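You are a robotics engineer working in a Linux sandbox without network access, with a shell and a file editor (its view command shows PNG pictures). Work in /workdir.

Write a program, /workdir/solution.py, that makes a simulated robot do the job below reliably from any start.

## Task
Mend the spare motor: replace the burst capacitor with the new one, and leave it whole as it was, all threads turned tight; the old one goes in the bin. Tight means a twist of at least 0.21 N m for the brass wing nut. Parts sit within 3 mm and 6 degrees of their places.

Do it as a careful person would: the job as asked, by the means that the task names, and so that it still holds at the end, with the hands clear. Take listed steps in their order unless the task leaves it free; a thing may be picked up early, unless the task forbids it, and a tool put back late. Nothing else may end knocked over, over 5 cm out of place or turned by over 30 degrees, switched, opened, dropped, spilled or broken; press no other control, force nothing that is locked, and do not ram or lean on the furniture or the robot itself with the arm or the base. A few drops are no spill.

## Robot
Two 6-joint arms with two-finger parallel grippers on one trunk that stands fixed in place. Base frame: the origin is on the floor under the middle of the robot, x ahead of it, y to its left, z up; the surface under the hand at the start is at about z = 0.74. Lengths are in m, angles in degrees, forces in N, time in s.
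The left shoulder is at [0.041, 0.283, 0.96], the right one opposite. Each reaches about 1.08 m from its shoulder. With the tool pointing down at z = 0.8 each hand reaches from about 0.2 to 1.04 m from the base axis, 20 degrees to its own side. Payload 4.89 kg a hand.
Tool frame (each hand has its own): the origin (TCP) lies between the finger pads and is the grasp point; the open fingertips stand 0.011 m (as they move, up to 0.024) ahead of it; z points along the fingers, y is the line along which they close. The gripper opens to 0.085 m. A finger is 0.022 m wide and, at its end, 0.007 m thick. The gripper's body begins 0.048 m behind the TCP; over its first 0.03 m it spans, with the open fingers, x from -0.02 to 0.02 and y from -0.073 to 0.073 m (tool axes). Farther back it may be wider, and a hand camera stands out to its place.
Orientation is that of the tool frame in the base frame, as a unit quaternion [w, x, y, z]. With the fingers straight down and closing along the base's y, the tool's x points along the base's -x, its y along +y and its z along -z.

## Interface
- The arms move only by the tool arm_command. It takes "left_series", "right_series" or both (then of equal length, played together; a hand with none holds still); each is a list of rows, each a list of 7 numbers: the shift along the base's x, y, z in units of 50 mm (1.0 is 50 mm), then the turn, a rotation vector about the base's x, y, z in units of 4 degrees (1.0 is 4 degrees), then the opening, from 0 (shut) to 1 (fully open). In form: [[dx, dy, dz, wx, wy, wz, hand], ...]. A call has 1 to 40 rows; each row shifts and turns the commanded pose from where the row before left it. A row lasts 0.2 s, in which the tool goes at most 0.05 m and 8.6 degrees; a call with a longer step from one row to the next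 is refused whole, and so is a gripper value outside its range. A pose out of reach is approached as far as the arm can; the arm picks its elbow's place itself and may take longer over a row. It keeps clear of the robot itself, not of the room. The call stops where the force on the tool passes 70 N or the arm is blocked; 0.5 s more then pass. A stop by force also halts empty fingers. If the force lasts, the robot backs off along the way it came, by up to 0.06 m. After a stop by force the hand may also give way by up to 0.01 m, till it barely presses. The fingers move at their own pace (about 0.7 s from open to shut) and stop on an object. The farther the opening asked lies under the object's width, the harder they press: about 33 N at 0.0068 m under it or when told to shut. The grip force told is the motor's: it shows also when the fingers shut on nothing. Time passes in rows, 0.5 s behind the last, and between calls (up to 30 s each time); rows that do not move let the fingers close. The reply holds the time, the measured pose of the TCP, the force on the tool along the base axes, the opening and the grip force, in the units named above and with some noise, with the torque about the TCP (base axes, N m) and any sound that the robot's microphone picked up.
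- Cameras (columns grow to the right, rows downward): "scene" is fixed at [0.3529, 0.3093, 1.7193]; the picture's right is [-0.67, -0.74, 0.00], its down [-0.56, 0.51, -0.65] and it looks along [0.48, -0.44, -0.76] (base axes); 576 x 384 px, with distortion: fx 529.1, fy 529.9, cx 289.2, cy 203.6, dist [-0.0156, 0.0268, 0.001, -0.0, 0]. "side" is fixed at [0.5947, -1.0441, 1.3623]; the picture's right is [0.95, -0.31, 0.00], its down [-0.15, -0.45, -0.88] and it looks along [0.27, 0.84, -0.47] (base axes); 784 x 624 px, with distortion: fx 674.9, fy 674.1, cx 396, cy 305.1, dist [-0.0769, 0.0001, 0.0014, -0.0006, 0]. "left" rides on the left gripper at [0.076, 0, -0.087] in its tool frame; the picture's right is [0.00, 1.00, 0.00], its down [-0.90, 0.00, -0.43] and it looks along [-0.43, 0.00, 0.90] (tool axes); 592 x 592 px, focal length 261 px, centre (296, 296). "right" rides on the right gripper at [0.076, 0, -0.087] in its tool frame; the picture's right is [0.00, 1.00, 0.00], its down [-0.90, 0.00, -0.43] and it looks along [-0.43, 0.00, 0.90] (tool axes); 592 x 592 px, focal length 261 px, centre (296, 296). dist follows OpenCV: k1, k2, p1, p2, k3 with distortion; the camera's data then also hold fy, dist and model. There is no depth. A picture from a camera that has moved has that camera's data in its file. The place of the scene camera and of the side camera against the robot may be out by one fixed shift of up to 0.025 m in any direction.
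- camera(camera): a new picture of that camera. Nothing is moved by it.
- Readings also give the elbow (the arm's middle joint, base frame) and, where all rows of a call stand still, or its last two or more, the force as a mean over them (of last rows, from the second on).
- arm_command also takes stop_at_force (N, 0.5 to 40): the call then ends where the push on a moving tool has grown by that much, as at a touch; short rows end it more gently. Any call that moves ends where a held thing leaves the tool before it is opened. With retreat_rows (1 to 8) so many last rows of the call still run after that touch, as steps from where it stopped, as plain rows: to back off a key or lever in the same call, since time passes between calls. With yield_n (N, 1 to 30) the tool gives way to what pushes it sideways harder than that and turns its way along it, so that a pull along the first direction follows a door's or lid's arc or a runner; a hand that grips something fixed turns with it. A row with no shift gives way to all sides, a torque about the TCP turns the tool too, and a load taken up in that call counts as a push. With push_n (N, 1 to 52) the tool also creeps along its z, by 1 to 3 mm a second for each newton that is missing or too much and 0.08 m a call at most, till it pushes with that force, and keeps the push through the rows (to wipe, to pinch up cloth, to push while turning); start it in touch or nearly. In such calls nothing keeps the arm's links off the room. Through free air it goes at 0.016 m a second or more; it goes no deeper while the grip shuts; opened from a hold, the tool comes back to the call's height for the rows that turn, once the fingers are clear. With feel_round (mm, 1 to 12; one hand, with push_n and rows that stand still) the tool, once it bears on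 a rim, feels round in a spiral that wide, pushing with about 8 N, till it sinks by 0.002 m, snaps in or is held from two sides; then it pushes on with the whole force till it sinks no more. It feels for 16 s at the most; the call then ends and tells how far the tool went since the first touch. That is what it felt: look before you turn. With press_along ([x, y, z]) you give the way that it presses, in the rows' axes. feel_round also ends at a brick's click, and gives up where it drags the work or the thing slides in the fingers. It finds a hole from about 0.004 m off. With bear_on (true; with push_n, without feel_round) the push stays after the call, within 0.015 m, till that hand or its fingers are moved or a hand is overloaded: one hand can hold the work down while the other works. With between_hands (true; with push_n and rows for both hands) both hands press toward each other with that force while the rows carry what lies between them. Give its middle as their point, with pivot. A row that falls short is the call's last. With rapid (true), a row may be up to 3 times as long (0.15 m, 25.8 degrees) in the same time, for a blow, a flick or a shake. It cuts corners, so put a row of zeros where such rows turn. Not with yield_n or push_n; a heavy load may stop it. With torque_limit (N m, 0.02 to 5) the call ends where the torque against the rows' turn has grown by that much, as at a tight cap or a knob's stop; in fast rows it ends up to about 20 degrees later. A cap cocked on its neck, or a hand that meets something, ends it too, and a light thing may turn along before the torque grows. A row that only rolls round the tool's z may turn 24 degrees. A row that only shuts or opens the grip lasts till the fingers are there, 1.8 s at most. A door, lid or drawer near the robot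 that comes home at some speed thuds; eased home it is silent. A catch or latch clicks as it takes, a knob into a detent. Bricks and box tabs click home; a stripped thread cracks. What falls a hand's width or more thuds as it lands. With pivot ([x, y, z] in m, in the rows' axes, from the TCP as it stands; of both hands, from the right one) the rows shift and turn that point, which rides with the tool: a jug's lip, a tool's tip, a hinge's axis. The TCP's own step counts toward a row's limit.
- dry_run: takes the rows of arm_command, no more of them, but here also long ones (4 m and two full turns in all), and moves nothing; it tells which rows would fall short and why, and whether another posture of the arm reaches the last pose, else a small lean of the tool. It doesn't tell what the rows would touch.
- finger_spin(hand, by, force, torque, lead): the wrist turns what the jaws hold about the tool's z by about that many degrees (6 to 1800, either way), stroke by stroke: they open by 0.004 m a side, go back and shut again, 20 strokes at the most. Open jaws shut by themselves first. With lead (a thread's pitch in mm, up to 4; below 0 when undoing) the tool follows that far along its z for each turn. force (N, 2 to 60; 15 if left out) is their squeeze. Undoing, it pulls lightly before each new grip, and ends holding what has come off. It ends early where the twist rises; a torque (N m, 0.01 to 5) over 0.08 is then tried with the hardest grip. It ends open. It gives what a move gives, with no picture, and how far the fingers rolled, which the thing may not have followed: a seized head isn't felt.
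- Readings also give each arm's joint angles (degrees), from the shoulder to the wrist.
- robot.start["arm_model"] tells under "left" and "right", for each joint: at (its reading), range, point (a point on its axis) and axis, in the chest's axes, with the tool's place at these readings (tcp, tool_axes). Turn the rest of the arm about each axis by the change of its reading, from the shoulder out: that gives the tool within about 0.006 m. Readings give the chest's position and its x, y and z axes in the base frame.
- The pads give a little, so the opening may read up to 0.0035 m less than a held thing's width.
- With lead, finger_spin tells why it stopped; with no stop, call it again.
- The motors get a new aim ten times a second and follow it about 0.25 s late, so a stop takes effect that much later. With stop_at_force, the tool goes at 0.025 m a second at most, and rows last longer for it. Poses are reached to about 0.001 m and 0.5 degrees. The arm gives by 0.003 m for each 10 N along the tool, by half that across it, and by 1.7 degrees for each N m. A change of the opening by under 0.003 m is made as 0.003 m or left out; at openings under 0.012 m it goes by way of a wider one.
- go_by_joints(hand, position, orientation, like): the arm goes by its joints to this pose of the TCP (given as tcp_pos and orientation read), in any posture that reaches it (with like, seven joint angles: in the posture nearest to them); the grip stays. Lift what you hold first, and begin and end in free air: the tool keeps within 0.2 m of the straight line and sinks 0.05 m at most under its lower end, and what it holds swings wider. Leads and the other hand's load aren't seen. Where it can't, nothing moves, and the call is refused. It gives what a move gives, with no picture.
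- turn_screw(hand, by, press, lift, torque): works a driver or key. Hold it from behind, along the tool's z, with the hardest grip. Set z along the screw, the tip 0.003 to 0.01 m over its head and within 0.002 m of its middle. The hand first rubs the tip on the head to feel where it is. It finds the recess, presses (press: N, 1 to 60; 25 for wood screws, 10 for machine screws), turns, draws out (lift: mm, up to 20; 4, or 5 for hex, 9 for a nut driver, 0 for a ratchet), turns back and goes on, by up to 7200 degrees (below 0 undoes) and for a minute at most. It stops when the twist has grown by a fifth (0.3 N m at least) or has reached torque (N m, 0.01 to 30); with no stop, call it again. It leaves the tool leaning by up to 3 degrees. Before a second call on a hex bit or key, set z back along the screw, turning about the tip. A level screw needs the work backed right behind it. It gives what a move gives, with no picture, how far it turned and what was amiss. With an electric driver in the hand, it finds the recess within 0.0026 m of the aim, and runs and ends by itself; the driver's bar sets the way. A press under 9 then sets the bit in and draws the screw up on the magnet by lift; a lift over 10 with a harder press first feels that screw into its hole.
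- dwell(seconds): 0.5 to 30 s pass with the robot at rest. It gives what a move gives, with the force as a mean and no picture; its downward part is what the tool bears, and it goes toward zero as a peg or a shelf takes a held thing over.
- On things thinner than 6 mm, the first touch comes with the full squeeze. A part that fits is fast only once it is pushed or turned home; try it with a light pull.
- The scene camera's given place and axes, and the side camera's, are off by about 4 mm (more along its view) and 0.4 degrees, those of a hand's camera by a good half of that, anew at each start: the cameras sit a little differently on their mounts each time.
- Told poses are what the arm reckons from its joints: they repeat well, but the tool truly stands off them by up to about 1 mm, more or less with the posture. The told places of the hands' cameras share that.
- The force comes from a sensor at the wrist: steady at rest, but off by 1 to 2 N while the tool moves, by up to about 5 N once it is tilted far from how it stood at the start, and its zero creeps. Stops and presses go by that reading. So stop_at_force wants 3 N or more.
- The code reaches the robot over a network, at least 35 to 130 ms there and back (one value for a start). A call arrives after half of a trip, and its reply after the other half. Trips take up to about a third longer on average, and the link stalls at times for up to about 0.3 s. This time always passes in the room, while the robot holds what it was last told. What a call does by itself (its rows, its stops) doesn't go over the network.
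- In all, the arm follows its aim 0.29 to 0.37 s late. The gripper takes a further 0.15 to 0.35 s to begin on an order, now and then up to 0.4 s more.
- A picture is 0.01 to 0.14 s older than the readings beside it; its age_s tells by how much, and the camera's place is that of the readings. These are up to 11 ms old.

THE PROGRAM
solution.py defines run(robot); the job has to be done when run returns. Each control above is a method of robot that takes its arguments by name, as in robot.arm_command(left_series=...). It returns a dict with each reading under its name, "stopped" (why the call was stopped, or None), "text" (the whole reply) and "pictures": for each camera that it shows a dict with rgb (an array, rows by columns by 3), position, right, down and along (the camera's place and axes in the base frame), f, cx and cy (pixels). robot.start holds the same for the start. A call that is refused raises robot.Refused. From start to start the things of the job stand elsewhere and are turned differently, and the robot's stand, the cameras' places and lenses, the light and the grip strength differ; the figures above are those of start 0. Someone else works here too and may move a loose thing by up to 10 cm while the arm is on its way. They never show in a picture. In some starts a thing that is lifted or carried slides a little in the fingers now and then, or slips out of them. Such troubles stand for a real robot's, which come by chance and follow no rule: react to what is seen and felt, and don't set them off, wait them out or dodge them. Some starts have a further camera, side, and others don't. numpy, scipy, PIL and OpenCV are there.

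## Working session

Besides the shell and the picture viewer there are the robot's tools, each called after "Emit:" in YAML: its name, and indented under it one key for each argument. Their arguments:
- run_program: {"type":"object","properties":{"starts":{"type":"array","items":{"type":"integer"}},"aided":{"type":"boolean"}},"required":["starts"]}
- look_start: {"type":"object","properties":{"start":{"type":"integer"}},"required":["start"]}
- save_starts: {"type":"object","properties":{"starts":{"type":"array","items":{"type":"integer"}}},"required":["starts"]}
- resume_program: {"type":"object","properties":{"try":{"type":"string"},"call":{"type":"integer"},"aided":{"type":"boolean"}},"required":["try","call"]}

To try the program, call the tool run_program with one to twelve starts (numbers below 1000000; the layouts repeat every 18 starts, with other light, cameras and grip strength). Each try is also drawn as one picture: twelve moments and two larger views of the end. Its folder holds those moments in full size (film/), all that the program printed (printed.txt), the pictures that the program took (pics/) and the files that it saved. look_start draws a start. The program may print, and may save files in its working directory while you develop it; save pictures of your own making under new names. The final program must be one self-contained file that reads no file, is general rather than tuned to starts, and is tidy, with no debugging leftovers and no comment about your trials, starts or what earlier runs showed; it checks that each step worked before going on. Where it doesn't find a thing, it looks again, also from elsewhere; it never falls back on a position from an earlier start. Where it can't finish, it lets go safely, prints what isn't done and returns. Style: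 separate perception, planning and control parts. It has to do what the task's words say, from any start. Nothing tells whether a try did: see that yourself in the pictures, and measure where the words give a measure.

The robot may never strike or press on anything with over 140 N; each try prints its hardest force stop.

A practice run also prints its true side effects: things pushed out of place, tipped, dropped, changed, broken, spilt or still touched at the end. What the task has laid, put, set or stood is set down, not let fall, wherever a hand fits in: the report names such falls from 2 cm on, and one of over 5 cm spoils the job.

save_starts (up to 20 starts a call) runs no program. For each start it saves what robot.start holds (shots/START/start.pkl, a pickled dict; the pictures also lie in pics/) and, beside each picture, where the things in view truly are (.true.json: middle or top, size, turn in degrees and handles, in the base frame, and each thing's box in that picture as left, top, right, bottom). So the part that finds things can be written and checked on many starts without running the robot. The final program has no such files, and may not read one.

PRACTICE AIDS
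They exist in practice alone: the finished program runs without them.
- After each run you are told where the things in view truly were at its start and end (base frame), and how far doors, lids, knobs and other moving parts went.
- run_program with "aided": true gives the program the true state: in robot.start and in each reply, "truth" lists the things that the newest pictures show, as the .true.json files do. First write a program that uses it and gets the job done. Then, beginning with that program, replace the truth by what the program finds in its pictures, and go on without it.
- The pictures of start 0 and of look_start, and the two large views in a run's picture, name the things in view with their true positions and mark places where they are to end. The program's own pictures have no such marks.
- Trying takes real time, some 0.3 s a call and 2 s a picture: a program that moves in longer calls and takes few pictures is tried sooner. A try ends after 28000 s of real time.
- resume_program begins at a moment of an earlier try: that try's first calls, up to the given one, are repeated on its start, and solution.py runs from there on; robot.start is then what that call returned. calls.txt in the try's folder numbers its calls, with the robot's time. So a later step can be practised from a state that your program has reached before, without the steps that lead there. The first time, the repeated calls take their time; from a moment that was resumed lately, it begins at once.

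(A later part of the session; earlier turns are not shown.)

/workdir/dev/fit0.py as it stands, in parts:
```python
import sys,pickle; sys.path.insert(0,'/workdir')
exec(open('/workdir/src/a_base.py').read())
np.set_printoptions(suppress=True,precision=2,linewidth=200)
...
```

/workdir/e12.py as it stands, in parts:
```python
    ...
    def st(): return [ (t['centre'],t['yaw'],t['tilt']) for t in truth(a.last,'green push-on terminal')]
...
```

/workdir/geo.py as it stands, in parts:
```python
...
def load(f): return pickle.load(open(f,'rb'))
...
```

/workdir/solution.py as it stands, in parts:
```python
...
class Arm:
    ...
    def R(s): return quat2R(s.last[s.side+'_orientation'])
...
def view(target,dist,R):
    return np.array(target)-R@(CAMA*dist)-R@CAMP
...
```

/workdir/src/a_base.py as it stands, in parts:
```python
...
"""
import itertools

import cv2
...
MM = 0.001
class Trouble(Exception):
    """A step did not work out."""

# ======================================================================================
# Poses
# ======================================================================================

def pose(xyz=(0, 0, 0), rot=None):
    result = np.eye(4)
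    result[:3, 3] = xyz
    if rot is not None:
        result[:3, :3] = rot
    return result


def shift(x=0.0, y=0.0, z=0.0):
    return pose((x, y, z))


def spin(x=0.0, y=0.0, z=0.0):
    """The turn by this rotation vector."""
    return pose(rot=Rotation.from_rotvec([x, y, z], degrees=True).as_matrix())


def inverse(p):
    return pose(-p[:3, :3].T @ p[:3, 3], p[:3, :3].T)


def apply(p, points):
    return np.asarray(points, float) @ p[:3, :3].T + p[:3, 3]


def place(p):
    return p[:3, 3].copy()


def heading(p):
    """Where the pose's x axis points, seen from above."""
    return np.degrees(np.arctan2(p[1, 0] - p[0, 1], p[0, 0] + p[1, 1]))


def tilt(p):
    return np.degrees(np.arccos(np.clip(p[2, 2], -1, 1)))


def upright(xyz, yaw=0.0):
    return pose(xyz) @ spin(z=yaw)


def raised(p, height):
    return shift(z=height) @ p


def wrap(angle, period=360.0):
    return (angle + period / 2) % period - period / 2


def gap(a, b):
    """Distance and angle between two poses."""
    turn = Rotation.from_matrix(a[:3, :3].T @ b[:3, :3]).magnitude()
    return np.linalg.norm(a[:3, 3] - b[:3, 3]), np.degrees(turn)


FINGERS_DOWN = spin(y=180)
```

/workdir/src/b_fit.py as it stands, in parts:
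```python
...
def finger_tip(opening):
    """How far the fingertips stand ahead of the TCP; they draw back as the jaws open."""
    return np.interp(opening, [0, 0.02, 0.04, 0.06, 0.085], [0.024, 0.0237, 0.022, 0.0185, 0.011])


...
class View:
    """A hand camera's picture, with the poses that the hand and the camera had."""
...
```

```bash
cd /workdir; cat > src/e_plan.py <<'E'
# ======================================================================================
# Planning: reach, clearance, grasps and places
# ======================================================================================

class Reach:
    """What one arm can reach, from its joint model."""

    def __init__(self, start, side):
        model = start["arm_model"][side]
        point, axis, tcp = np.array(model["point"]), np.array(model["axis"]), np.array(model["tcp"])
        across = axis[1] * np.sign(axis[1][1])
        in_plane = np.eye(3) - np.outer(across, across)
        self.shoulder = np.array(start["chest position"]) + (*point[0][:2], point[1][2])
        self.span = sum(np.linalg.norm(in_plane @ (point[b] - point[a])) for a, b in ((1, 3), (3, 4)))
        self.tool_length = (tcp - point[5]) @ axis[6]
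        wrist = tcp - self.tool_length * axis[6]
        self.sideways = (wrist - point[0]) @ across
        self.wrist_length = np.linalg.norm(in_plane @ (wrist - point[4]))

    def bearing(self, tool):
        """The direction in which the arm stretches; the wrist's roll is counted from it."""
        wrist = place(tool) - self.tool_length * tool[:3, 2] - self.shoulder
        return np.degrees(np.arctan2(wrist[1], wrist[0]) - np.arcsin(self.sideways / np.hypot(*wrist[:2])))

    def spare(self, tool):
        """How much farther the arm could stretch."""
        left = spin(z=self.bearing(tool))[:3, 1]
        outward = np.cross(tool[:3, 2], left)
        joint = (place(tool) - self.tool_length * tool[:3, 2] - self.sideways * left
                 - self.wrist_length * outward / np.linalg.norm(outward))
        return self.span - np.linalg.norm(joint - self.shoulder)

    def roll(self, tool):
        return wrap(lean_and_yaw(tool)[1] - self.bearing(tool))

    def allows(self, tool, margin=2 * MM):
        return self.spare(tool) >= margin and abs(self.roll(tool)) < 165

    def eased(self, tool, margin=4 * MM):
        """The pose, with the fingers leaning outward as far as it takes to reach it."""
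        left = spin(z=self.bearing(tool))[:3, 1]
        for lean in range(0, 41):
            leaning = pose(place(tool), (spin(*(-lean * left)) @ tool)[:3, :3])
            if self.spare(leaning) >= margin:
                break
        return leaning

    def between(self, a, b, stride, turn):
        """Even steps from one pose to another, rolling the way that the wrist allows."""
        ends = [np.r_[place(p), lean_and_yaw(p)[0], self.bearing(p) + self.roll(p)] for p in (a, b)]
        way = ends[1] - ends[0]
        count = int(np.ceil(max(np.linalg.norm(way[:3]) / stride,
                                (np.linalg.norm(way[3:6]) + abs(way[6])) / turn, 1)))
        states = ends[0] + np.arange(1, count + 1)[:, None] / count * way
        return [pose(s[:3]) @ spin(*s[3:6]) @ spin(z=s[6]) @ FINGERS_DOWN for s in states]


def lean_and_yaw(tool):
    """A tool's orientation as a turn about the vertical and then a lean, a rotation vector."""
    level = tool @ FINGERS_DOWN
    axis = np.cross([0, 0, 1], level[:3, 2])
    lean = axis / (np.linalg.norm(axis) + 1e-12) * tilt(level)
    return lean, heading(spin(*-lean) @ level)


def tool_down(xyz, yaw=0.0, lean=0.0):
    """Fingers down; at yaw 0 the camera is on the robot's side, and lean points them away from it."""
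    return upright(xyz, yaw) @ spin(y=-lean) @ FINGERS_DOWN


def skin(blocks, step=9 * MM):
    """Points on the surfaces of some blocks."""
    points = []
    for block in blocks:
        axes = [np.linspace(a, b, int(np.ceil(abs(b - a) / step)) + 1) for a, b in zip(block.low, block.high)]
        grid = np.array(list(itertools.product(*axes)))
        if block.is_round:
            middle, radius = (block.low + block.high)[:2] / 2, (block.high - block.low)[0] / 2
            out = grid[:, :2] - middle
            grid[:, :2] = middle + out * np.minimum(1, radius / (np.linalg.norm(out, axis=1, keepdims=True) + 1e-9))
        points.append(grid[block.distance(grid) > -1e-6])
    return np.vstack(points)


@functools.lru_cache(maxsize=None)
def hand_skin(opening):
    half, tip = opening / 2, finger_tip(opening)
    blocks = [Block((-0.02, -0.04, -0.08), (0.02, 0.04, -0.048)),
              Block.column(0.04, -0.2, -0.075),
              Block((-0.057, -0.02, -0.125), (-0.04, 0.02, -0.085)),
              Block((0.05, -0.025, -0.125), (0.1, 0.025, -0.07))]
    for side in (-1, 1):
        blocks += [Block((-0.011, side * half, tip - 0.038), (0.011, side * (half + 0.008), tip)),
                   Block((-0.008, side * half, tip - 0.038), (0.008, side * (half + 0.015), tip - 0.008)),
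                   Block((-0.02, side * half, -0.05), (0.02, side * (half + 0.031), tip - 0.037)),
                   Block((-0.02, side * 0.04, -0.11), (0.02, side * (0.064 + 0.2 * half), -0.048))]
    return skin(blocks)


def clearance(points, poses, obstacles):
    """The least distance between a body, at any of some poses, and the obstacles."""
    world = np.vstack([apply(p, points) for p in poses])
    return min([block.distance(apply(inverse(where), world)).min() for where, block in obstacles] + [1.0])


class Bench:
    """Where everything is, as far as is known, and the plans that follow from that."""

    def __init__(self, unit, things):
        self.unit, self.things = unit, things
        self.free_table = None

    @property
    def table_z(self):
        return self.unit[2, 3]

    def obstacles(self, without=()):
        found = [(self.unit, block) for block in MOTOR_BLOCKS]
        for thing in self.things:
            if thing.pose is not None and thing not in without:
                found += [(thing.pose, block) for block in thing.part.blocks]
                if thing.part is TERMINAL and not thing.at_home:
                    found.append((self.unit, lead_block(thing.side)))
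        return found

    def route(self, reach, start, goal, opening, load=None):
        """Waypoints from one hovering pose to another: up, across and down, clear of everything."""
        body, carried = hand_skin(round(opening, 3)), []
        if load:
            carried = [load.thing]
            body = np.vstack([body, apply(load.grip, skin(load.thing.part.blocks))])
        obstacles = self.obstacles(carried)
        front = -0.13 * self.unit[:3, 0]
        level = max(start[2, 3], goal[2, 3])
        options = []
        for rise, out, back in itertools.product(np.arange(0, 0.2, 0.02), (0, 1), (0, 1)):
            first, last = (raised(p, level + rise - p[2, 3]) for p in (start, goal))
            stops = [first] + [shift(*front) @ first] * out + [shift(*front) @ last] * back + [last]
            stops = [start] + [reach.eased(p) for p in stops] + [goal]
            leaning = max(gap(stops[1], first)[1], gap(stops[-2], last)[1])
            options.append((rise + 0.07 * (out + back) + 0.004 * leaning, stops))
        at_ends = clearance(body, [start, goal], obstacles)
        best = (-1.0, None)
        for _, stops in sorted(options, key=lambda option: option[0]):
            legs = [reach.between(a, b, 0.012, 8) for a, b in zip(stops, stops[1:])]
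            score = min(clearance(body, sum(legs[1:-1], [stops[1]]), obstacles) / 0.018,
                        1 + (clearance(body, legs[0] + legs[-1], obstacles) - min(at_ends - MM, 0.012)) / 0.018)
            if score >= 1:
                return stops[1:]
            best = max(best, (score, stops[1:]), key=lambda option: option[0])
        if best[0] < 0.3:
            raise Trouble("no clear way for the hand")
        return best[1]

    def grasp_cost(self, reach, thing, grasp, where, rise):
        """How awkward it is to hold a thing so at that place and to rise straight from it."""
        tool = where @ grasp
        ends = [tool, raised(tool, rise)]
        if not all(reach.allows(p) for p in ends):
            return np.inf
        others = self.obstacles([thing] + [t for t in self.things if t.part is thing.part is TERMINAL])
        room = clearance(hand_skin(thing.part.opening), ends, others)
        if room < thing.part.least_room:
            return np.inf
        stretch = max(0, 0.015 - min(reach.spare(p) for p in ends))
        return (max(0, 0.015 - room) + stretch) / MM + max(0, abs(reach.roll(tool)) - 100) / 20

    def choose_grasp(self, reaches, thing, goals, rise):
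        """The hand, the grasp and the goal that suit taking a thing to one of some goals best.

        goals are (cost, pose) pairs; rise is the straight lift needed at the start and at the goal.
        """
        best = (np.inf, None)
        for side, reach in reaches.items():
            for cost, grasp in thing.part.grasps():
                if cost < best[0]:
                    cost += self.grasp_cost(reach, thing, grasp, thing.pose, rise[0])
                for extra, goal in sorted(goals, key=lambda option: option[0]):
                    if cost + extra >= best[0]:
                        break
                    total = cost + extra + self.grasp_cost(reach, thing, grasp, goal, rise[1])
                    if total < best[0]:
                        best = (total, (side, grasp, goal))
        return best[1]

    def table_places(self, thing, reaches, count=12):
        """Free places on the table to leave a thing for a while, as (cost, pose) pairs."""
        outline = skin(thing.part.blocks)
        others = self.obstacles([thing])
        found = []
        for x, y in itertools.product(np.arange(-0.2, 0.1, 0.01), np.arange(-0.42, 0.3, 0.015)):
            where = self.unit @ shift(x, y)
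            border = self.free_table.room(apply(where, outline))
            tool = where @ next(thing.part.grasps())[1]
            if border < 0.012 or min(reach.spare(tool) for reach in reaches) < 0.02:
                continue
            room = clearance(outline, [where], others)
            hand_room = clearance(hand_skin(thing.part.opening), [tool, raised(tool, 0.05)],
                                  [o for o in others if o[1] is not MOTOR_BLOCKS[0]])
            if min(room, hand_room) > 0.012:
                crowding = max(0, 0.06 - room) + max(0, 0.04 - hand_room) + 2 * max(0, 0.04 - border)
                found.append((crowding / MM + 60 * np.linalg.norm(place(where) - place(thing.pose)), where))
        return sorted(found, key=lambda option: option[0])[:count]

    def board_places(self, terminal):
        """Where a terminal can stand on the board beside its post, turned as its lead wants."""
        return [(cost, self.unit @ shift(x, terminal.side * 0.13, BOARD_TOP) @ spin(z=-15 * terminal.side))
                for cost, x in ((0, 0.015), (3, 0.0), (8, -0.01))]

    def lead_route(self, terminal, outside):
        """Poses for a terminal between its tab and the board, behind the post and in that order."""
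        top = TERMINAL_SEAT + 0.035
        beside = place(inverse(self.unit) @ outside)
        turn = heading(inverse(self.unit) @ outside)
        return [self.unit @ upright(xyz, yaw) for xyz, yaw in (
            ((0, terminal.side * TAB_Y, top), 0), ((0.035, terminal.side * 0.03, top), 0),
            ((0.035, terminal.side * 0.09, top), turn / 2), ((*beside[:2], top - 0.02), turn))]


def bin_places(bin_pose):
    """Where a capacitor can stand in the bin, as (cost, pose) pairs."""
    offsets = [(0, 0), (0.025, 0), (-0.025, 0), (0, 0.018), (0, -0.018)]
    return [(150 * np.hypot(x, y) + abs(yaw) / 90, upright(apply(bin_pose, (x, y, BIN_FLOOR)), yaw))
            for x, y in offsets for yaw in (0, 45, -45, 90, -90)]


def viewpoint(reach, target, distance, yaw=0.0, lean=0.0, aside=12.0):
    """A hand pose that shows the target from that far, a little off the fingers."""
    tool = tool_down((0, 0, 0), yaw, lean)
    for _ in range(4):
        camera = pose(rot=tool[:3, :3]) @ CAMERA_MOUNT @ spin(x=aside)
        tool = reach.eased(pose(target - apply(camera, (0, 0, distance)), tool[:3, :3]), 0.01)
    return tool


E
python - <<'E'
import re
s=open('/workdir/src/a_base.py').read()
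s=s.replace('import itertools\n','import functools\nimport itertools\nfrom collections import namedtuple\n')
s+='''
# ======================================================================================
# The parts
# ======================================================================================
# Each part's frame lies in the middle of its foot. The unit's frame lies on the table
# under the capacitor, with x toward the motor; a fitted part's x points the same way.

BOARD_TOP, CAPACITOR_SEAT, CUP_RIM = 0.020, 0.024, 0.049
TERMINAL_SEAT, TAB_TOP, TAB_Y = 0.113, 0.122, 0.012
HOOD_SEAT, NUT_SEAT, STUD_TOP, STUD_Y = 0.108, 0.151, 0.163, 0.056
BIN_FLOOR, BIN_HEIGHT = 0.004, 0.05
THREAD_PITCH = 1 * MM


class Block:
    """A box, or the upright cylinder inside it."""

    def __init__(self, low, high, is_round=False):
        self.low, self.high, self.is_round = np.minimum(low, high), np.maximum(low, high), is_round

    @classmethod
    def column(cls, radius, bottom, top, y=0.0):
        return cls((-radius, y - radius, bottom), (radius, y + radius, top), True)

    def distance(self, points):
        off, half = points - (self.low + self.high) / 2, (self.high - self.low) / 2
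        out = np.abs(off) - half
        if self.is_round:
            out = np.c_[np.hypot(off[:, 0], off[:, 1]) - half[0], out[:, 2]]
        return np.linalg.norm(np.maximum(out, 0), axis=1) + np.minimum(out.max(1), 0)


class Part:
    """A kind of part: its shape, and how the jaws take it.

    The point at grip_height on its axis comes grip_depth ahead of the TCP. yaws and leans
    map the possible turns of the hand to how unwelcome they are.
    """

    def __init__(self, blocks, width=0.0, opening=0.0, grip_height=0.0, grip_depth=0.0,
                 yaws=None, leans=None, least_room=3 * MM):
        self.blocks, self.width, self.opening = blocks, width, opening
        self.grip_height, self.grip_depth = grip_height, grip_depth
        self.yaws, self.leans, self.least_room = yaws, leans, least_room

    def grasps(self):
        """(cost, pose of the tool in the part's frame), the plainest first."""
        options = sorted((a + b, yaw, lean) for yaw, a in self.yaws.items() for lean, b in self.leans.items())
        for cost, yaw, lean in options:
            yield cost, upright((0, 0, self.grip_height), yaw) @ spin(y=-lean) @ FINGERS_DOWN @ shift(z=-self.grip_depth)


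NUT = Part([Block.column(0.0065, 0, 0.009), Block((-0.015, -0.0015, 0.003), (0.015, 0.0015, 0.018))],
           width=0.0125, opening=0.04, grip_height=0.007, grip_depth=0.020,
           yaws={0: 0, 180: 0}, leans={0: 0}, least_room=0.5 * MM)
HOOD = Part([Block((-0.032, -0.074, 0), (0.032, 0.074, 0.043)), Block.column(0.012, 0.043, 0.066)],
            width=0.024, opening=0.05, grip_height=0.058, grip_depth=0.014,
            yaws={0: 0, 20: 3, -20: 3, 45: 8, -45: 8, 90: 20, -90: 20, 180: 30}, leans={0: 0, 8: 4, 16: 10})
TERMINAL = Part([Block((-0.005, -0.006, 0), (0.005, 0.006, 0.026))],
                width=0.010, opening=0.03, grip_height=0.019, grip_depth=0.017,
                yaws={90: 0, -90: 0}, leans={0: 0, 6: 4, -6: 4, 12: 10, -12: 10, 18: 20, -18: 20})
CAPACITOR = Part([Block.column(0.0225, 0, 0.089), Block((-0.001, -0.015, 0.089), (0.001, 0.015, 0.098))],
                 width=0.045, opening=0.062, grip_height=0.076, grip_depth=0.008,
                 yaws={yaw: abs(abs(yaw) - 90) / 10 for yaw in range(-180, 180, 15)},
                 leans={lean: abs(lean) / 2 for lean in range(-24, 25, 8)})
BIN = Part([Block((-0.075, side * 0.061, 0), (0.075, side * 0.065, BIN_HEIGHT)) for side in (-1, 1)]
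           + [Block((side * 0.071, -0.065, 0), (side * 0.075, 0.065, BIN_HEIGHT)) for side in (-1, 1)])

MOTOR_BLOCKS = [
    Block((-1, -1, -0.05), (1, 1, 0)),                          # table
    Block((-0.05, -0.148, 0), (0.27, 0.148, BOARD_TOP)),
    Block((0.07, -0.045, 0), (0.11, 0.045, 0.135)),             # terminal box
    Block((0.105, -0.17, 0), (0.29, 0.14, 0.19)),               # motor
    Block.column(0.027, 0, CUP_RIM),
    *(Block.column(0.008, 0, NUT_SEAT - 0.003, y) for y in (-STUD_Y, STUD_Y)),
    *(Block.column(0.003, 0, STUD_TOP, y) for y in (-STUD_Y, STUD_Y)),
]


def lead_block(side):
    """The room that a loose terminal's lead takes up."""
    return Block((0.045, side * 0.04, 0), (0.1, side * 0.13, 0.11))


class Thing:
    """One part on the bench. side is -1 on the unit's right and 1 on its left."""

    def __init__(self, name, part, home=None, side=0):
        self.name, self.part, self.side = name, part, side
        self.home = self.pose = home
        self.at_home = home is not None


Load = namedtuple("Load", "thing grip")    # grip: the thing's pose in the tool's frame

'''
open('/workdir/src/a_base.py','w').write(s)
E
cat > src/f_hand.py <<'E'
# ======================================================================================
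# Control: one hand
# ======================================================================================

FULL_OPENING = 0.085


class Hand:
    """Moves one arm and keeps its latest readings."""

    def __init__(self, robot, side):
        self.robot, self.side = robot, side
        self.reach = Reach(robot.start, side)
        self.reading = robot.start
        self.aim = self.pose
        self.opening = FULL_OPENING
        self.mount = CAMERA_MOUNT
        self.load = None
        self.heard = []

    @property
    def pose(self):
        w, x, y, z = self.reading[self.side + "_orientation"]
        return pose(self.reading[self.side + "_tcp_pos"], Rotation.from_quat([x, y, z, w]).as_matrix())

    @property
    def width(self):
        return self.reading[self.side + "_width"]

    @property
    def twist(self):
        return self.reading[self.side + "_moment"][2]

    @property
    def load_pose(self):
        return self.pose @ self.load.grip

    def look(self):
        picture = self.robot.camera(camera=self.side)["pictures"][self.side]
        axes = np.array([picture["right"], picture["down"], picture["along"]]).T
        turn = Rotation.from_matrix(axes @ CAMERA_MOUNT[:3, :3].T).as_matrix()
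        return View(picture, pose(place(self.pose), turn), self.mount, self.width)

    def play(self, poses, rest=0, **options):
        """Run through poses, one a row, then stand for some rows. Returns why it stopped, if it did."""
        poses = list(poses)
        poses += [poses[-1] if poses else self.aim] * rest
        for start in range(0, len(poses), 40):
            rows = []
            for target in poses[start:start + 40]:
                turn = Rotation.from_matrix(target[:3, :3] @ self.aim[:3, :3].T).as_rotvec(degrees=True)
                rows.append([float(v) for v in (*(place(target) - place(self.aim)) / 0.05, *turn / 4,
                                                self.opening / FULL_OPENING)])
                self.aim = target
            self.reading = self.robot.arm_command(**{self.side + "_series": rows}, **options)
            self.heard += [text[6:].strip() for text in self.reading["text"].split("\n") if text.startswith("heard:")]
            if self.reading["stopped"] or "push_n" in options:
                self.aim = self.pose
                return self.reading["stopped"]
        return None

    def move(self, *stops, stride=0.025, rest=2, **options):
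        poses = []
        for stop in stops:
            poses += self.reach.between(poses[-1] if poses else self.aim, stop, stride, 8)
        return self.play(poses, rest, **options)

    def settle(self, target):
        """Take out what is left between the measured pose and the target, in free air."""
        for _ in range(2):
            distance, angle = gap(self.pose, target)
            if distance < 0.7 * MM and angle < 0.5:
                break
            self.aim = self.pose
            self.move(target)

    def lower(self, depth, force=4.0):
        """Go straight down until something is touched; tells whether it was."""
        return bool(self.move(raised(self.aim, -depth), stride=3 * MM, rest=0, stop_at_force=force))

    def rise(self, height, stride=0.01):
        return self.move(raised(self.aim, height), stride=stride)

    def roll(self, angle, rate=20.0, rest=2, follow_thread=True, **options):
        """Turn about the fingers' axis, counter-clockwise as seen from above."""
        count = int(np.ceil(abs(angle) / rate))
        climb = THREAD_PITCH / 360 if follow_thread else 0.0
        return self.play([raised(self.aim @ spin(z=-done), done * climb)
                          for done in np.arange(1, count + 1) * angle / count], rest, **options)

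    def press(self, force, feel=None):
        """Push straight down; with feel, search that far around for the way in."""
        options = {"feel_round": feel / MM} if feel else {}
        return self.play([], 3 if feel else 10, push_n=force, press_along=[0, 0, -1], **options)

    def set_jaws(self, opening):
        self.opening = opening
        self.play([], 3)

    def holds(self, part):
        return -3 * MM < self.width - part.width < 2 * MM


E
cat > src/g_job.py <<'E'
# ======================================================================================
# Control: the job
# ======================================================================================

TIGHTENING_TWIST = 0.34     # N m; the nuts need 0.21


class Job:
    def __init__(self, robot):
        self.robot = robot
        self.hands = {side: Hand(robot, side) for side in ("left", "right")}
        self.bench = None
        self.nuts, self.terminals = [], []
        self.hood = self.old = self.new = self.bin = None

    def steps(self):
        """What is to be done, in order, as (description, action) pairs."""
        return [("find the motor and the parts", self.survey),
                ("take off the right wing nut", lambda: self.remove_nut(self.nuts[0])),
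                ("take off the left wing nut", lambda: self.remove_nut(self.nuts[1])),
                ("take off the hood", self.remove_hood),
                ("pull the right terminal", lambda: self.unplug(self.terminals[0])),
                ("pull the left terminal", lambda: self.unplug(self.terminals[1])),
                ("put the burst capacitor in the bin", self.scrap_old),
                ("seat the new capacitor", self.seat_new),
                ("push on the right terminal", lambda: self.plug(self.terminals[0])),
                ("push on the left terminal", lambda: self.plug(self.terminals[1])),
                ("put the hood back", self.fit_hood),
                ("tighten the right wing nut", lambda: self.fit_nut(self.nuts[0])),
                ("tighten the left wing nut", lambda: self.fit_nut(self.nuts[1]))]

    # ---- getting about ----

    @property
    def reaches(self):
        return {side: hand.reach for side, hand in self.hands.items()}

    def rest_pose(self, hand):
        shoulder = hand.reach.shoulder
        return tool_down(shoulder + (0.44, -0.09 * np.sign(shoulder[1]), 0.16))

    def use(self, side):
        """Take this hand for the work, with the other one out of its way."""
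        for other in self.hands.values():
            if other.side != side:
                self.withdraw(other)
        return self.hands[side]

    def withdraw(self, hand):
        if gap(hand.pose, self.rest_pose(hand))[0] > 0.02:
            self.travel(hand, self.rest_pose(hand))

    def nearest_hand(self, point):
        return self.use(max(self.hands, key=lambda side: self.hands[side].reach.spare(tool_down(point))))

    def travel(self, hand, goal, opening=None):
        if gap(hand.aim, hand.pose)[0] > 1.2 * MM:
            hand.aim = hand.pose
        if hand.load:
            stops = self.bench.route(hand.reach, hand.aim, goal, hand.load.thing.part.width, hand.load)
        elif self.bench:
            opening = hand.opening if opening is None else opening
            stops = self.bench.route(hand.reach, hand.aim, goal, max(opening, hand.opening))
            hand.opening = opening
        else:
            stops = [goal]
        self.follow(hand, stops)

    def follow(self, hand, stops, stride=None):
        stopped = hand.move(*stops, stride=stride or (0.025 if hand.load else 0.04))
        self.check_load(hand)
        if stopped:
            raise Trouble(f"the {hand.side} hand was {stopped}")

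    def check_load(self, hand):
        if hand.load:
            thing = hand.load.thing
            thing.pose = hand.load_pose
            if not hand.holds(thing.part):
                hand.load = None
                thing.lost = True
                raise Trouble(f"the {thing.name} slipped out of the fingers")

    # ---- looking ----

    def survey(self):
        start = self.robot.start
        for side, hand in self.hands.items():
            hand.mount = find_mount([hand.look()])
        views = [hand.look() for hand in self.hands.values()]
        unit = find_unit(views)
        if unit is None:
            raise Trouble("the motor is not to be seen")
        self.nuts = [Thing(f"{name} wing nut", NUT, unit @ upright((0, side * STUD_Y, NUT_SEAT), 90), side)
                     for name, side in (("right", -1), ("left", 1))]
        self.terminals = [Thing(f"{name} terminal", TERMINAL, unit @ shift(0, side * TAB_Y, TERMINAL_SEAT), side)
                          for name, side in (("right", -1), ("left", 1))]
        self.hood = Thing("hood", HOOD, unit @ shift(z=HOOD_SEAT))
        self.old = Thing("burst capacitor", CAPACITOR, unit @ shift(z=CAPACITOR_SEAT))
        self.new, self.bin = Thing("new capacitor", CAPACITOR), Thing("bin", BIN)
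        self.bench = Bench(unit, [*self.nuts, *self.terminals, self.hood, self.old, self.new, self.bin])
        views = []
        for side, spots in (("left", ((-0.02, 0.32), (-0.08, 0.16))), ("right", ((-0.04, -0.27), (-0.08, -0.08)))):
            hand = self.use(side)
            for x, y in spots:
                self.travel(hand, viewpoint(hand.reach, apply(unit, (x, y, 0)), 0.44, aside=18))
                views.append(hand.look())
        self.bench.free_table = FreeTable(views, unit)
        for thing in (self.new, self.bin):
            thing.pose = spot(thing, views, self.bench)
        hand = self.nearest_hand(place(self.hood.pose))
        for yaw in (60, -60, 0):
            self.travel(hand, viewpoint(hand.reach, apply(self.hood.pose, (0, 0, 0.04)), 0.2, yaw))
            views.append(hand.look())

    def examine(self, thing):
        """Look at a thing from close by, from two sides."""
        middle = apply(thing.pose, (0, 0, thing.part.blocks[0].high[2]))
        hand = self.nearest_hand(middle)
        views = []
        for yaw in ((-thing.side * 70, 0) if thing.part is TERMINAL else (60, -60)):
            self.travel(hand, viewpoint(hand.reach, middle, 0.19, yaw), FULL_OPENING)
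            views.append(hand.look())
        thing.pose = refind(thing, views)

    # ---- handling ----

    def take(self, thing, goals, rise):
        """Grip a thing so that it can go to one of the goals. Returns the hand and that goal."""
        for _ in range(4):
            plan = self.bench.choose_grasp(self.reaches, thing, goals, rise)
            if plan is None:
                raise Trouble(f"no hand can take the {thing.name} there")
            side, grasp, goal = plan
            hand = self.use(side)
            hover = 0.03 if thing.part is not CAPACITOR else 0.045
            self.travel(hand, hand.reach.eased(raised(thing.pose @ grasp, hover)), thing.part.opening)
            seen = refind(thing, [hand.look()])
            moved = gap(seen, thing.pose)[0] > 6 * MM
            thing.pose = seen
            if moved:
                hand.rise(0.05)
                continue
            tool = thing.pose @ grasp
            hand.move(hand.reach.eased(raised(tool, 0.02), 2 * MM))
            if not hand.move(tool, stride=5 * MM, stop_at_force=6):
                hand.settle(tool)
                hand.set_jaws(0)
                if hand.holds(thing.part):
                    hand.load = Load(thing, inverse(hand.pose) @ thing.pose)
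                    hand.look()
                    return hand, goal
                hand.set_jaws(thing.part.opening)
            hand.rise(0.04)
        raise Trouble(f"the {thing.name} could not be gripped")

    def lift(self, hand, height, stride=5 * MM):
        self.follow(hand, [raised(hand.aim, height)], stride)
        hand.load.thing.at_home = False
        hand.look()

    def bring(self, hand, where, height, stops=None):
        """Carry the load to that height over a pose, and see how it lies in the fingers."""
        target = raised(where @ inverse(hand.load.grip), height)
        if stops is None:
            self.travel(hand, target)
        else:
            self.follow(hand, [hand.reach.eased(p @ inverse(hand.load.grip)) for p in stops] + [target], 0.012)
        hand.load = Load(hand.load.thing, held(hand.load, hand.look()))
        target = raised(where @ inverse(hand.load.grip), height)
        self.follow(hand, [target])
        hand.settle(target)

    def let_go(self, hand):
        thing = hand.load.thing
        thing.pose, hand.load = hand.load_pose, None
        hand.set_jaws(thing.part.opening)
        hand.aim = hand.pose
        hand.move(raised(hand.aim, 0.012), hand.reach.eased(raised(hand.aim, 0.04)), stride=0.01)
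        hand.look()

    def set_down(self, hand, where, stops=None):
        self.bring(hand, where, 0.012, stops)
        touched = hand.lower(0.02)
        self.check_load(hand)
        if not touched or abs(hand.load_pose[2, 3] - where[2, 3]) > 4 * MM:
            raise Trouble(f"the {hand.load.thing.name} did not come down on its place")
        self.let_go(hand)

    def height_over(self, hand, where):
        return hand.load_pose[2, 3] - where[2, 3]

    def insert(self, hand, where, rim, sunk, force):
        """Lower the load onto its seat, feeling for the way in where it meets the rim.

        rim is the height over the seat at which a miss stops, sunk the height that counts as in.
        """
        for _ in range(3):
            hand.lower(self.height_over(hand, where) + 3 * MM, force)
            if self.height_over(hand, where) > sunk:
                hand.press(8, feel=4 * MM)
                hand.lower(self.height_over(hand, where) + 3 * MM, force)
            self.check_load(hand)
            if self.height_over(hand, where) <= sunk:
                return
            self.follow(hand, [raised(hand.aim, rim + 6 * MM - self.height_over(hand, where))])
            self.bring(hand, where, rim + 6 * MM, [])
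        raise Trouble(f"the {hand.load.thing.name} did not find its seat")

    def park(self, hand):
        thing = hand.load.thing
        places = self.bench.table_places(thing, [hand.reach])
        if not places:
            raise Trouble(f"no free place for the {thing.name}")
        where = places[0][1]
        if thing.part is NUT:
            where = where @ spin(z=-lean_and_yaw(where @ inverse(hand.load.grip))[1])
        self.set_down(hand, where)

    # ---- the steps ----

    def regrip_nut(self, hand, axis, height, roll):
        """Open, turn the wrist back to that roll, and grip the nut again."""
        hand.set_jaws(NUT.opening)
        back = roll - hand.reach.roll(hand.pose)
        hand.roll(back, follow_thread=False)
        hand.aim = hand.pose
        hand.move(tool_down((*axis, height), lean_and_yaw(hand.aim)[1]), rest=1)
        hand.set_jaws(0)
        if not hand.holds(NUT):
            raise Trouble("the jaws missed the wing nut")

    def remove_nut(self, nut):
        hand, _ = self.take(nut, [(0, nut.pose)], (6 * MM, 6 * MM))
        axis, height = place(nut.pose)[:2], hand.pose[2, 3]
        for stroke in range(30):
            before = place(hand.pose)
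            angle = 90 - hand.reach.roll(hand.pose) if stroke == 0 else 180
            hand.roll(angle)
            height += angle / 360 * THREAD_PITCH
            if stroke in (1, 2):
                axis = (before + place(hand.pose))[:2] / 2
            level = hand.pose[2, 3]
            if stroke > 3:
                hand.rise(3 * MM)
                if hand.pose[2, 3] - level > 2 * MM:
                    break
                hand.move(raised(hand.aim, -3 * MM), rest=0)
            self.regrip_nut(hand, axis, height, hand.reach.roll(hand.pose) - 180)
        else:
            raise Trouble(f"the {nut.name} does not come off")
        nut.home = upright((*axis, nut.home[2, 3]))
        hand.load = Load(nut, inverse(hand.pose) @ upright(place(hand.load_pose), lean_and_yaw(hand.pose)[1]))
        self.follow(hand, [hand.reach.eased(raised(hand.aim, 0.012), 2 * MM)], 4 * MM)
        nut.at_home = False
        hand.load = Load(nut, held(hand.load, hand.look()))
        self.park(hand)

    def fit_nut(self, nut):
        self.examine(nut)
        goals = [(abs(yaw) / 90, nut.home @ spin(z=yaw)) for yaw in range(-120, 121, 30)]
        hand, _ = self.take(nut, goals, (0.02, 0.008))
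        self.lift(hand, 0.02)
        yaw = hand.reach.bearing(tool_down(place(nut.home))) + 100
        seat = nut.home @ spin(z=yaw - lean_and_yaw(nut.home @ inverse(hand.load.grip))[1])
        rim = STUD_TOP - NUT_SEAT
        self.bring(hand, seat, rim + 4 * MM)
        self.insert(hand, seat, rim, rim - 3.5 * MM, 4)
        axis = place(hand.load_pose)[:2]
        hand.move(raised(hand.aim, -1.5 * MM))
        for stroke in range(30):
            before = place(hand.pose)
            stopped = hand.roll(-180, rate=12, torque_limit=0.12)
            if stopped:
                break
            if stroke in (0, 1):
                axis = (before + place(hand.pose))[:2] / 2
            self.regrip_nut(hand, axis, hand.pose[2, 3], hand.reach.roll(hand.pose) + 180)
        if self.height_over(hand, seat) > 2 * MM:
            raise Trouble(f"the {nut.name} does not run down")
        twists = [0.0]
        while np.mean(twists[-2:]) < TIGHTENING_TWIST:
            if hand.reach.roll(hand.pose) < -165:
                raise Trouble(f"the {nut.name} does not get tight")
            hand.roll(-3, follow_thread=False)
            twists.append(abs(hand.twist))
        self.let_go(hand)
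        nut.at_home = True

    def remove_hood(self):
        lift = STUD_TOP - HOOD_SEAT + 0.008
        hand, _ = self.take(self.hood, [(0, self.hood.pose)], (lift, lift))
        self.hood.home = hand.load_pose
        self.lift(hand, lift)
        self.park(hand)

    def fit_hood(self):
        lift = STUD_TOP - HOOD_SEAT + 0.008
        self.examine(self.hood)
        hand, seat = self.take(self.hood, [(0, self.hood.home)], (0.02, lift))
        self.lift(hand, 0.02)
        self.bring(hand, seat, lift)
        self.follow(hand, [raised(hand.aim, 0.022 - lift)], 6 * MM)
        self.insert(hand, seat, 0.015, 2.5 * MM, 6)
        self.let_go(hand)
        self.hood.at_home = True

    def unplug(self, terminal):
        hand, where = self.take(terminal, self.bench.board_places(terminal), (0.015, 0.02))
        terminal.home = hand.load_pose
        self.lift(hand, 0.018, 3 * MM)
        self.set_down(hand, where, self.bench.lead_route(terminal, where))

    def plug(self, terminal):
        self.examine(terminal)
        stood = terminal.pose
        hand, seat = self.take(terminal, [(0, terminal.home)], (0.02, 0.015))
        self.lift(hand, 0.02)
        self.bring(hand, seat, 0.015, self.bench.lead_route(terminal, stood)[::-1])
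        self.insert(hand, seat, TAB_TOP - TERMINAL_SEAT, 4 * MM, 4)
        hand.heard.clear()
        for force in (20, 30, 40):
            hand.press(force)
            if "snap" in hand.heard:
                break
        self.let_go(hand)
        terminal.at_home = True

    def scrap_old(self):
        lift = CUP_RIM - CAPACITOR_SEAT + 0.01
        self.examine(self.bin)
        self.examine(self.old)
        hand, where = self.take(self.old, bin_places(self.bin.pose), (lift, BIN_HEIGHT + 0.01))
        self.old.home = hand.load_pose
        self.lift(hand, lift)
        self.bring(hand, where, BIN_HEIGHT + 0.012)
        self.set_down(hand, where, [])

    def seat_new(self):
        lift = CUP_RIM - CAPACITOR_SEAT + 0.01
        self.examine(self.new)
        hand, seat = self.take(self.new, [(0, self.old.home)], (0.02, lift))
        self.lift(hand, 0.02)
        self.bring(hand, seat, lift)
        self.insert(hand, seat, CUP_RIM - CAPACITOR_SEAT, 2.5 * MM, 8)
        self.let_go(hand)
        self.new.home, self.new.at_home = seat, True
        self.examine(self.new)


def run(robot):
    job = Job(robot)
    steps = job.steps()
    for number, (description, action) in enumerate(steps):
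        try:
            action()
        except (Trouble, robot.Refused) as trouble:
            print(f"Stopped: {trouble}. Not done: " + "; ".join(text for text, _ in steps[number:]) + ".")
            break
    for hand in job.hands.values():
        if not hand.load:
            job.withdraw(hand)
E
cat > dev/stub.py <<'E'

# ---- truth stubs ----
TN={NUT:'wing nut',HOOD:'hood',BIN:'scrap tray'}
def tname(thing):
    if thing.part is TERMINAL: return ('green' if thing.side<0 else 'black')+' push-on'
    return TN.get(thing.part,thing.name)
def tpose(t):
    n=t['name']
    if 'tray' in n: return upright(np.array(t['top'])-(0,0,BIN_FLOOR),t['yaw'])
    c=np.array(t['centre']); h=t['size'][2]
    if 'nut' in n: return upright(c-(0,0,h/2),t['yaw'])
    p=upright(c-(0,0,h/2),t['yaw']+90)
    return p@shift(x=0.002) if 'capacitor' in n else p
def truth_of(thing,views,near=None):
    near=thing.pose if near is None else near
    for v in views[::-1]:
        c=[tpose(t) for t in v.truth if tname(thing) in t['name'] and 'leaflet' not in t['name']]
        if c:
            p=min(c,key=lambda p:0 if near is None else gap(p,near)[0])
            if thing.part is NUT and near is not None and abs(wrap(heading(p)-heading(near)))>90: p=p@spin(z=180)
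            return p
E
cat > dev/stub2.py <<'E'
def find_mount(views): return CAMERA_MOUNT
def find_unit(views):
    return raised(truth_of(Thing('hood',HOOD),views),-HOOD_SEAT)
def spot(thing,views,bench): return truth_of(thing,views)
def refind(thing,views):
    p=truth_of(thing,views)
    return thing.pose if p is None else p
def held(load,view):
    p=truth_of(load.thing,[view],view.tool@load.grip)
    if p is None: return load.grip
    g=inverse(view.tool)@p
    d,a=gap(g,load.grip)
    log(f'   HELD {load.thing.name} diff',np.round((place(g)-place(load.grip))*1000,1),round(a,1))
    return g if (d>0.002 or a>4) and load.thing.part is not TERMINAL else load.grip
class FreeTable:
    def __init__(s,views,unit): s.unit=unit
    def room(s,pts):
        p=apply(inverse(s.unit),pts)
        return min((p[:,0]+0.18).min(),(0.11-p[:,0]).min(),(p[:,1]+0.5).min())
E
cat > dev/hooks.py <<'E'

# ---- development hooks ----
import pickle,sys,traceback,time as _time
np.set_printoptions(suppress=True,linewidth=220)
_LOG=open('log.txt','w'); _N=[0]; _CALL=[0]
def log(*a): print(*a,file=_LOG,flush=True)
def _who():
    f=sys._getframe(2); names=[]; thing=None
    while f:
        n=f.f_code.co_name
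        if n not in ('<lambda>','run','play','move','<module>','_play','_run','<listcomp>') and 'self' in f.f_locals and isinstance(f.f_locals['self'],(Job,Hand)): names.append(n)
        t=f.f_locals.get('thing') or f.f_locals.get('nut') or f.f_locals.get('terminal')
        if thing is None and isinstance(t,Thing): thing=t
        f=f.f_back
    return names[::-1],thing
_play0=Hand.play
def _play(self,poses,rest=0,**o):
    n=len(self.heard); r=_play0(self,poses,rest,**o); R=self.reading; s=self.side; l,y=lean_and_yaw(self.pose)
    log(f"{R['time']:.0f} {s[0]} {'>'.join(_who()[0])} p={np.round(place(self.pose)*1000,1)} e={np.round((place(self.pose)-place(self.aim))*1000,1)} yaw={y:.1f} lean={np.round(l[:2],1)} F={R[s+'_wrist_force']} Mz={self.twist} w={self.width*1000:.1f} g={R[s+'_grip_force']}",self.heard[n:] or '',(r or '')[:110])
    return r
Hand.play=_play
_look0=Hand.look
class _Tap:
    def __init__(s,robot): s.robot=robot
    def camera(s,**k): s.reply=s.robot.camera(**k); return s.reply
def _look(self):
    robot=self.robot; self.robot=tap=_Tap(robot)
    try: v=_look0(self)
    finally: self.robot=robot
    v.truth=tap.reply.get('truth') or []
    names,thing=_who(); thing=self.load.thing if self.load else thing
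    _N[0]+=1; v.name=name=f"{_N[0]:03d}_{self.side[0]}_{'-'.join(names[:1]+names[1:][-1:])}"
    cv2.imwrite('v'+name+'.png',v.rgb[:,:,::-1])
    pickle.dump(dict(f=v.focal,tool=v.tool,opening=v.opening,side=self.side,truth=v.truth,names=names,time=self.reading['time'],mount=self.mount,
        thing=thing and thing.name,guess=thing and thing.pose,grip=self.load and self.load.grip,
        known={t.name:t.pose for t in _JOB[0].bench.things} if _JOB[0].bench else None,unit=_JOB[0].bench and _JOB[0].bench.unit),open('v'+name+'.pkl','wb'))
    log('  LOOK',name,thing and thing.name,[(t.get('centre',t.get('top')),t.get('yaw'),t.get('tilt')) for t in v.truth if thing and tname(thing) in t['name']])
    return v
Hand.look=_look
_JOB=[None]; _init0=Job.__init__
def _init(self,robot): _JOB[0]=self; _init0(self,robot)
Job.__init__=_init
_tinit=Trouble.__init__
def _trouble(self,*a): log('  TROUBLE',*a); print('  trouble:',*a); _tinit(self,*a)
Trouble.__init__=_trouble
E
cat > build.sh <<'E'
#!/bin/bash
# build.sh [stub|dev|final]
cd /workdir
case $1 in
stub) cat src/[a-y]_*.py dev/stub.py dev/stub2.py dev/hooks.py > solution.py;;
dev) cat src/[a-y]_*.py dev/stub.py dev/hooks.py $2 > solution.py;;
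*) cat src/[a-y]_*.py > solution.py;;
esac
python -m py_compile solution.py && wc -l solution.py
E
chmod +x build.sh; ./build.sh stub
```

```text
1220 solution.py
```

```bash
cd /workdir; cat > dev/plan_test.py <<'E'
exec(open('/workdir/dev/common.py').read())
exec(open('/workdir/dev/stub.py').read())
ns={}; exec(open('/workdir/dev/stub2.py').read().split('class FreeTable')[1].join(['class FT','']),globals())
def layout(i):
    d={}
    for f in sorted(glob.glob(f'/workdir/shots/{i}/pics/*.true.json')):
        for t in json.load(open(f))['things']: d[t['name']]=t
    return d
for i in map(int,sys.argv[1:]) if sys.argv[1:] else range(18):
    t0=time.time(); s=pickle.load(open(f'/workdir/shots/{i}/start.pkl','rb')); d=layout(i)
    R={h:Reach(s,h) for h in ('left','right')}
    if i==0: print({k:np.round(v,4) for k,v in vars(R['left']).items()},R['right'].sideways)
    unit=raised(tpose(d['green terminal hood']),-HOOD_SEAT)
    nuts=[Thing('n',NUT,unit@upright((0,sd*STUD_Y,NUT_SEAT),90),sd) for sd in (-1,1)]
    ter=[Thing('t',TERMINAL,unit@shift(0,sd*TAB_Y,TERMINAL_SEAT),sd) for sd in (-1,1)]
    hood=Thing('h',HOOD,unit@shift(z=HOOD_SEAT)); old=Thing('o',CAPACITOR,unit@shift(z=CAPACITOR_SEAT)); new=Thing('new',CAPACITOR); new.pose=tpose(d['new capacitor']); b=Thing('b',BIN); b.pose=tpose(d['scrap tray'])
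    B=Bench(unit,[*nuts,*ter,hood,old,new,b]); B.free_table=FT(None,unit); out=[]
    def mv(t,goals,rise,park=False,route=True):
        p=B.choose_grasp(R,t,goals,rise)
        if p is None: out.append(t.name+':NONE'); t.pose=None; return
        side,g,goal=p; r=R[side]; l,y=lean_and_yaw(t.pose@g); o=f"{t.name}:{side[0]}{y:.0f}/{np.linalg.norm(l):.0f}"
        if park:
            pl=B.table_places(t,[r])
            if not pl: out.append(o+' NOPLACE'); t.pose=None; return
            goal=pl[0][1]; o+=str(np.round((place(goal)-place(unit))[:2]*100).astype(int))
        if route:
            try: st=B.route(r,r.eased(raised(t.pose@g,max(rise[0],0.02))),raised(goal@g,0.012 if park else rise[1]),t.part.width,Load(t,inverse(g))); o+=f"^{(st[0][2,3]-.74)*100:.0f}"+'v'*(len(st)-3)
            except Trouble as e: o+='NOWAY'
        t.pose=goal; t.at_home=False; out.append(o)
    for n in nuts: mv(n,[(0,n.pose)],(.006,.006),True)
    mv(hood,[(0,hood.pose)],(.063,.063),True)
    for t in ter: mv(t,B.board_places(t),(.015,.02),route=False)
    mv(old,bin_places(b.pose),(.035,.06)); mv(new,[(0,old.home)],(.02,.035))
    for t in ter: mv(t,[(0,t.home)],(.02,.015),route=False); t.at_home=True
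    mv(hood,[(0,hood.home)],(.02,.063))
    for n in nuts: mv(n,[(abs(y)/90,n.home@spin(z=y)) for y in range(-120,121,30)],(.02,.016))
    print(i,' '.join(out),f'{time.time()-t0:.0f}s')
E
python dev/plan_test.py
```

```text
{'shoulder': array([0.06, 0.42, 0.96]), 'span': np.float64(0.817), 'tool_length': np.float64(-0.242), 'sideways': np.float64(-0.134), 'wrist_length': np.float64(0.1)} 0.1340171185175Traceback (most recent call last):
  File "/workdir/dev/plan_test.py", line 35, in <module>
    mv(hood,[(0,hood.home)],(.02,.063))
    ~~^^^^^^^^^^^^^^^^^^^^^^^^^^^^^^^^^
  File "/workdir/dev/plan_test.py", line 19, in mv
    p=B.choose_grasp(R,t,goals,rise)
  File "/workdir/src/e_plan.py", line 177, in choose_grasp
    cost += self.grasp_cost(reach, thing, grasp, thing.pose, rise[0])
            ~~~~~~~~~~~~~~~^^^^^^^^^^^^^^^^^^^^^^^^^^^^^^^^^^^^^^^^^^
  File "/workdir/src/e_plan.py", line 157, in grasp_cost
    tool = where @ grasp
           ~~~~~~^~~~~~~
ValueError: matmul: Input operand 0 does not have enough dimensions (has 0, gufunc core with signature (n?,k),(k,m?)->(n?,m?) requires 1)
```

```bash
cd /workdir; python - <<'E'
s=open('src/e_plan.py').read()
s=s.replace('''        self.tool_length = (tcp - point[5]) @ axis[6]
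        wrist = tcp - self.tool_length * axis[6]
''','''        back = ((tcp - point[5]) @ axis[6]) * axis[6]
        wrist, self.tool_length = tcp - back, np.linalg.norm(back)
''')
open('src/e_plan.py','w').write(s)
E
sed -i 's/        p=B.choose_grasp(R,t,goals,rise)/        if t.pose is None: return\n        p=B.choose_grasp(R,t,goals,rise)/' dev/plan_test.py; python dev/plan_test.py
```

```text
{'shoulder': array([0.06, 0.42, 0.96]), 'span': np.float64(0.817), 'tool_length': np.float64(0.242), 'sideways': np.float64(-0.134), 'wrist_length': np.float64(0.1)} 0.1340171185175
0 n:r90/0 NOPLACE n:r90/0 NOPLACE h:r0/0 NOPLACE t:r90/0 t:r-90/0 o:l-75/16^17v new:r47/0^16v t:r105/0 t:r-105/0 25s
1 n:r90/0 NOPLACE n:r90/0 NOPLACE h:r0/0 NOPLACE t:r90/0 t:r-90/0 o:l-75/16^17v new:r-21/0^16v t:r105/0 t:r-105/0 24s
2 n:l-90/0 NOPLACE n:l-90/0 NOPLACE h:l0/0 NOPLACE t:NONE t:l-90/0 o:l-90/0^17v new:r119/0^16v t:l-105/0 21s
3 n:r90/0 NOPLACE n:l-90/0 NOPLACE h:r0/0 NOPLACE t:r90/0 t:l-90/0 o:r90/0^17v new:r30/0^16v t:r105/0 t:l-105/0 25s
4 n:l-90/0 NOPLACE n:l-90/0 NOPLACE h:l0/0 NOPLACE t:r90/0 t:l-90/0 o:l-90/0^17v new:r16/0^18v t:r105/0 t:l-105/0 20s
5 n:l-90/0 NOPLACE n:l-90/0 NOPLACE h:l0/0 NOPLACE t:r90/0 t:l-90/0 o:l-90/0^21v new:r67/0^16v t:r105/0 t:l-105/0 20s
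6 n:l-90/0 NOPLACE n:l-90/0 NOPLACE h:l0/0 NOPLACE t:r90/0 t:l-90/0 o:l-90/0^17v new:r-37/0^16v t:r105/0 t:l-105/0 22s
7 n:r90/0 NOPLACE n:l-90/0 NOPLACE h:r0/0 NOPLACE t:r90/0 t:r-90/0 o:l-90/8^17v new:r-18/0^16v t:r105/0 t:r-105/0 25s
8 n:r90/0 NOPLACE n:l-90/0 NOPLACE h:r0/0 NOPLACE t:r90/0 t:l-90/0 o:l-90/0^27 new:l-46/0^16v t:r105/0 t:l-105/0 30s
9 n:l-90/0 NOPLACE n:l-90/0 NOPLACE h:l0/0 NOPLACE t:r90/0 t:l-90/0 o:l-90/0^17v new:r-1/0^16v t:r105/0 t:l-105/0 23s
10 n:l-90/0 NOPLACE n:l-90/0 NOPLACE h:l0/0 NOPLACE t:r90/0 t:l-90/0 o:l-90/0^27 new:l-70/0^16 t:r105/0 t:l-105/0 21s
11 n:r90/0 NOPLACE n:l-90/0 NOPLACE h:l0/8 NOPLACE t:r90/6 t:l-90/6 o:l-90/0^21v new:l-20/8^16 t:r105/6 t:l-105/6 21s
12 n:r90/0 NOPLACE n:r90/0 NOPLACE h:r0/0 NOPLACE t:r90/0 t:r-90/0 o:r90/8^17v new:r-114/0^16v t:r105/0 t:r-105/0 28s
13 n:l-90/0 NOPLACE n:l-90/0 NOPLACE h:l0/0 NOPLACE t:r90/0 t:l-90/0 o:l-90/0^17v new:r11/0^16v t:r105/0 t:l-105/0 22s
14 n:r90/0 NOPLACE n:l-90/0 NOPLACE h:r0/0 NOPLACE t:r90/0 t:r-90/0 o:l-90/8^17v new:r-78/0^16v t:r105/0 t:r-105/0 25s
15 n:r90/0 NOPLACE n:l-90/0 NOPLACE h:r0/8 NOPLACE t:r90/0 t:l-90/12 o:l-60/8^17v new:r-45/0^16v t:r105/0 t:l-105/12 23s
16 n:l-90/0 NOPLACE n:l-90/0 NOPLACE h:l0/0 NOPLACE t:r90/0 t:l-90/0 o:l-90/0^17v new:r-79/0^16v t:r105/0 t:l-105/0 21s
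17 n:r90/0 NOPLACE n:l-90/0 NOPLACE h:l0/8 NOPLACE t:r90/12 t:l-90/0 o:l-90/0^17v new:r47/8^18v t:r105/12 t:l-105/0 21s
```

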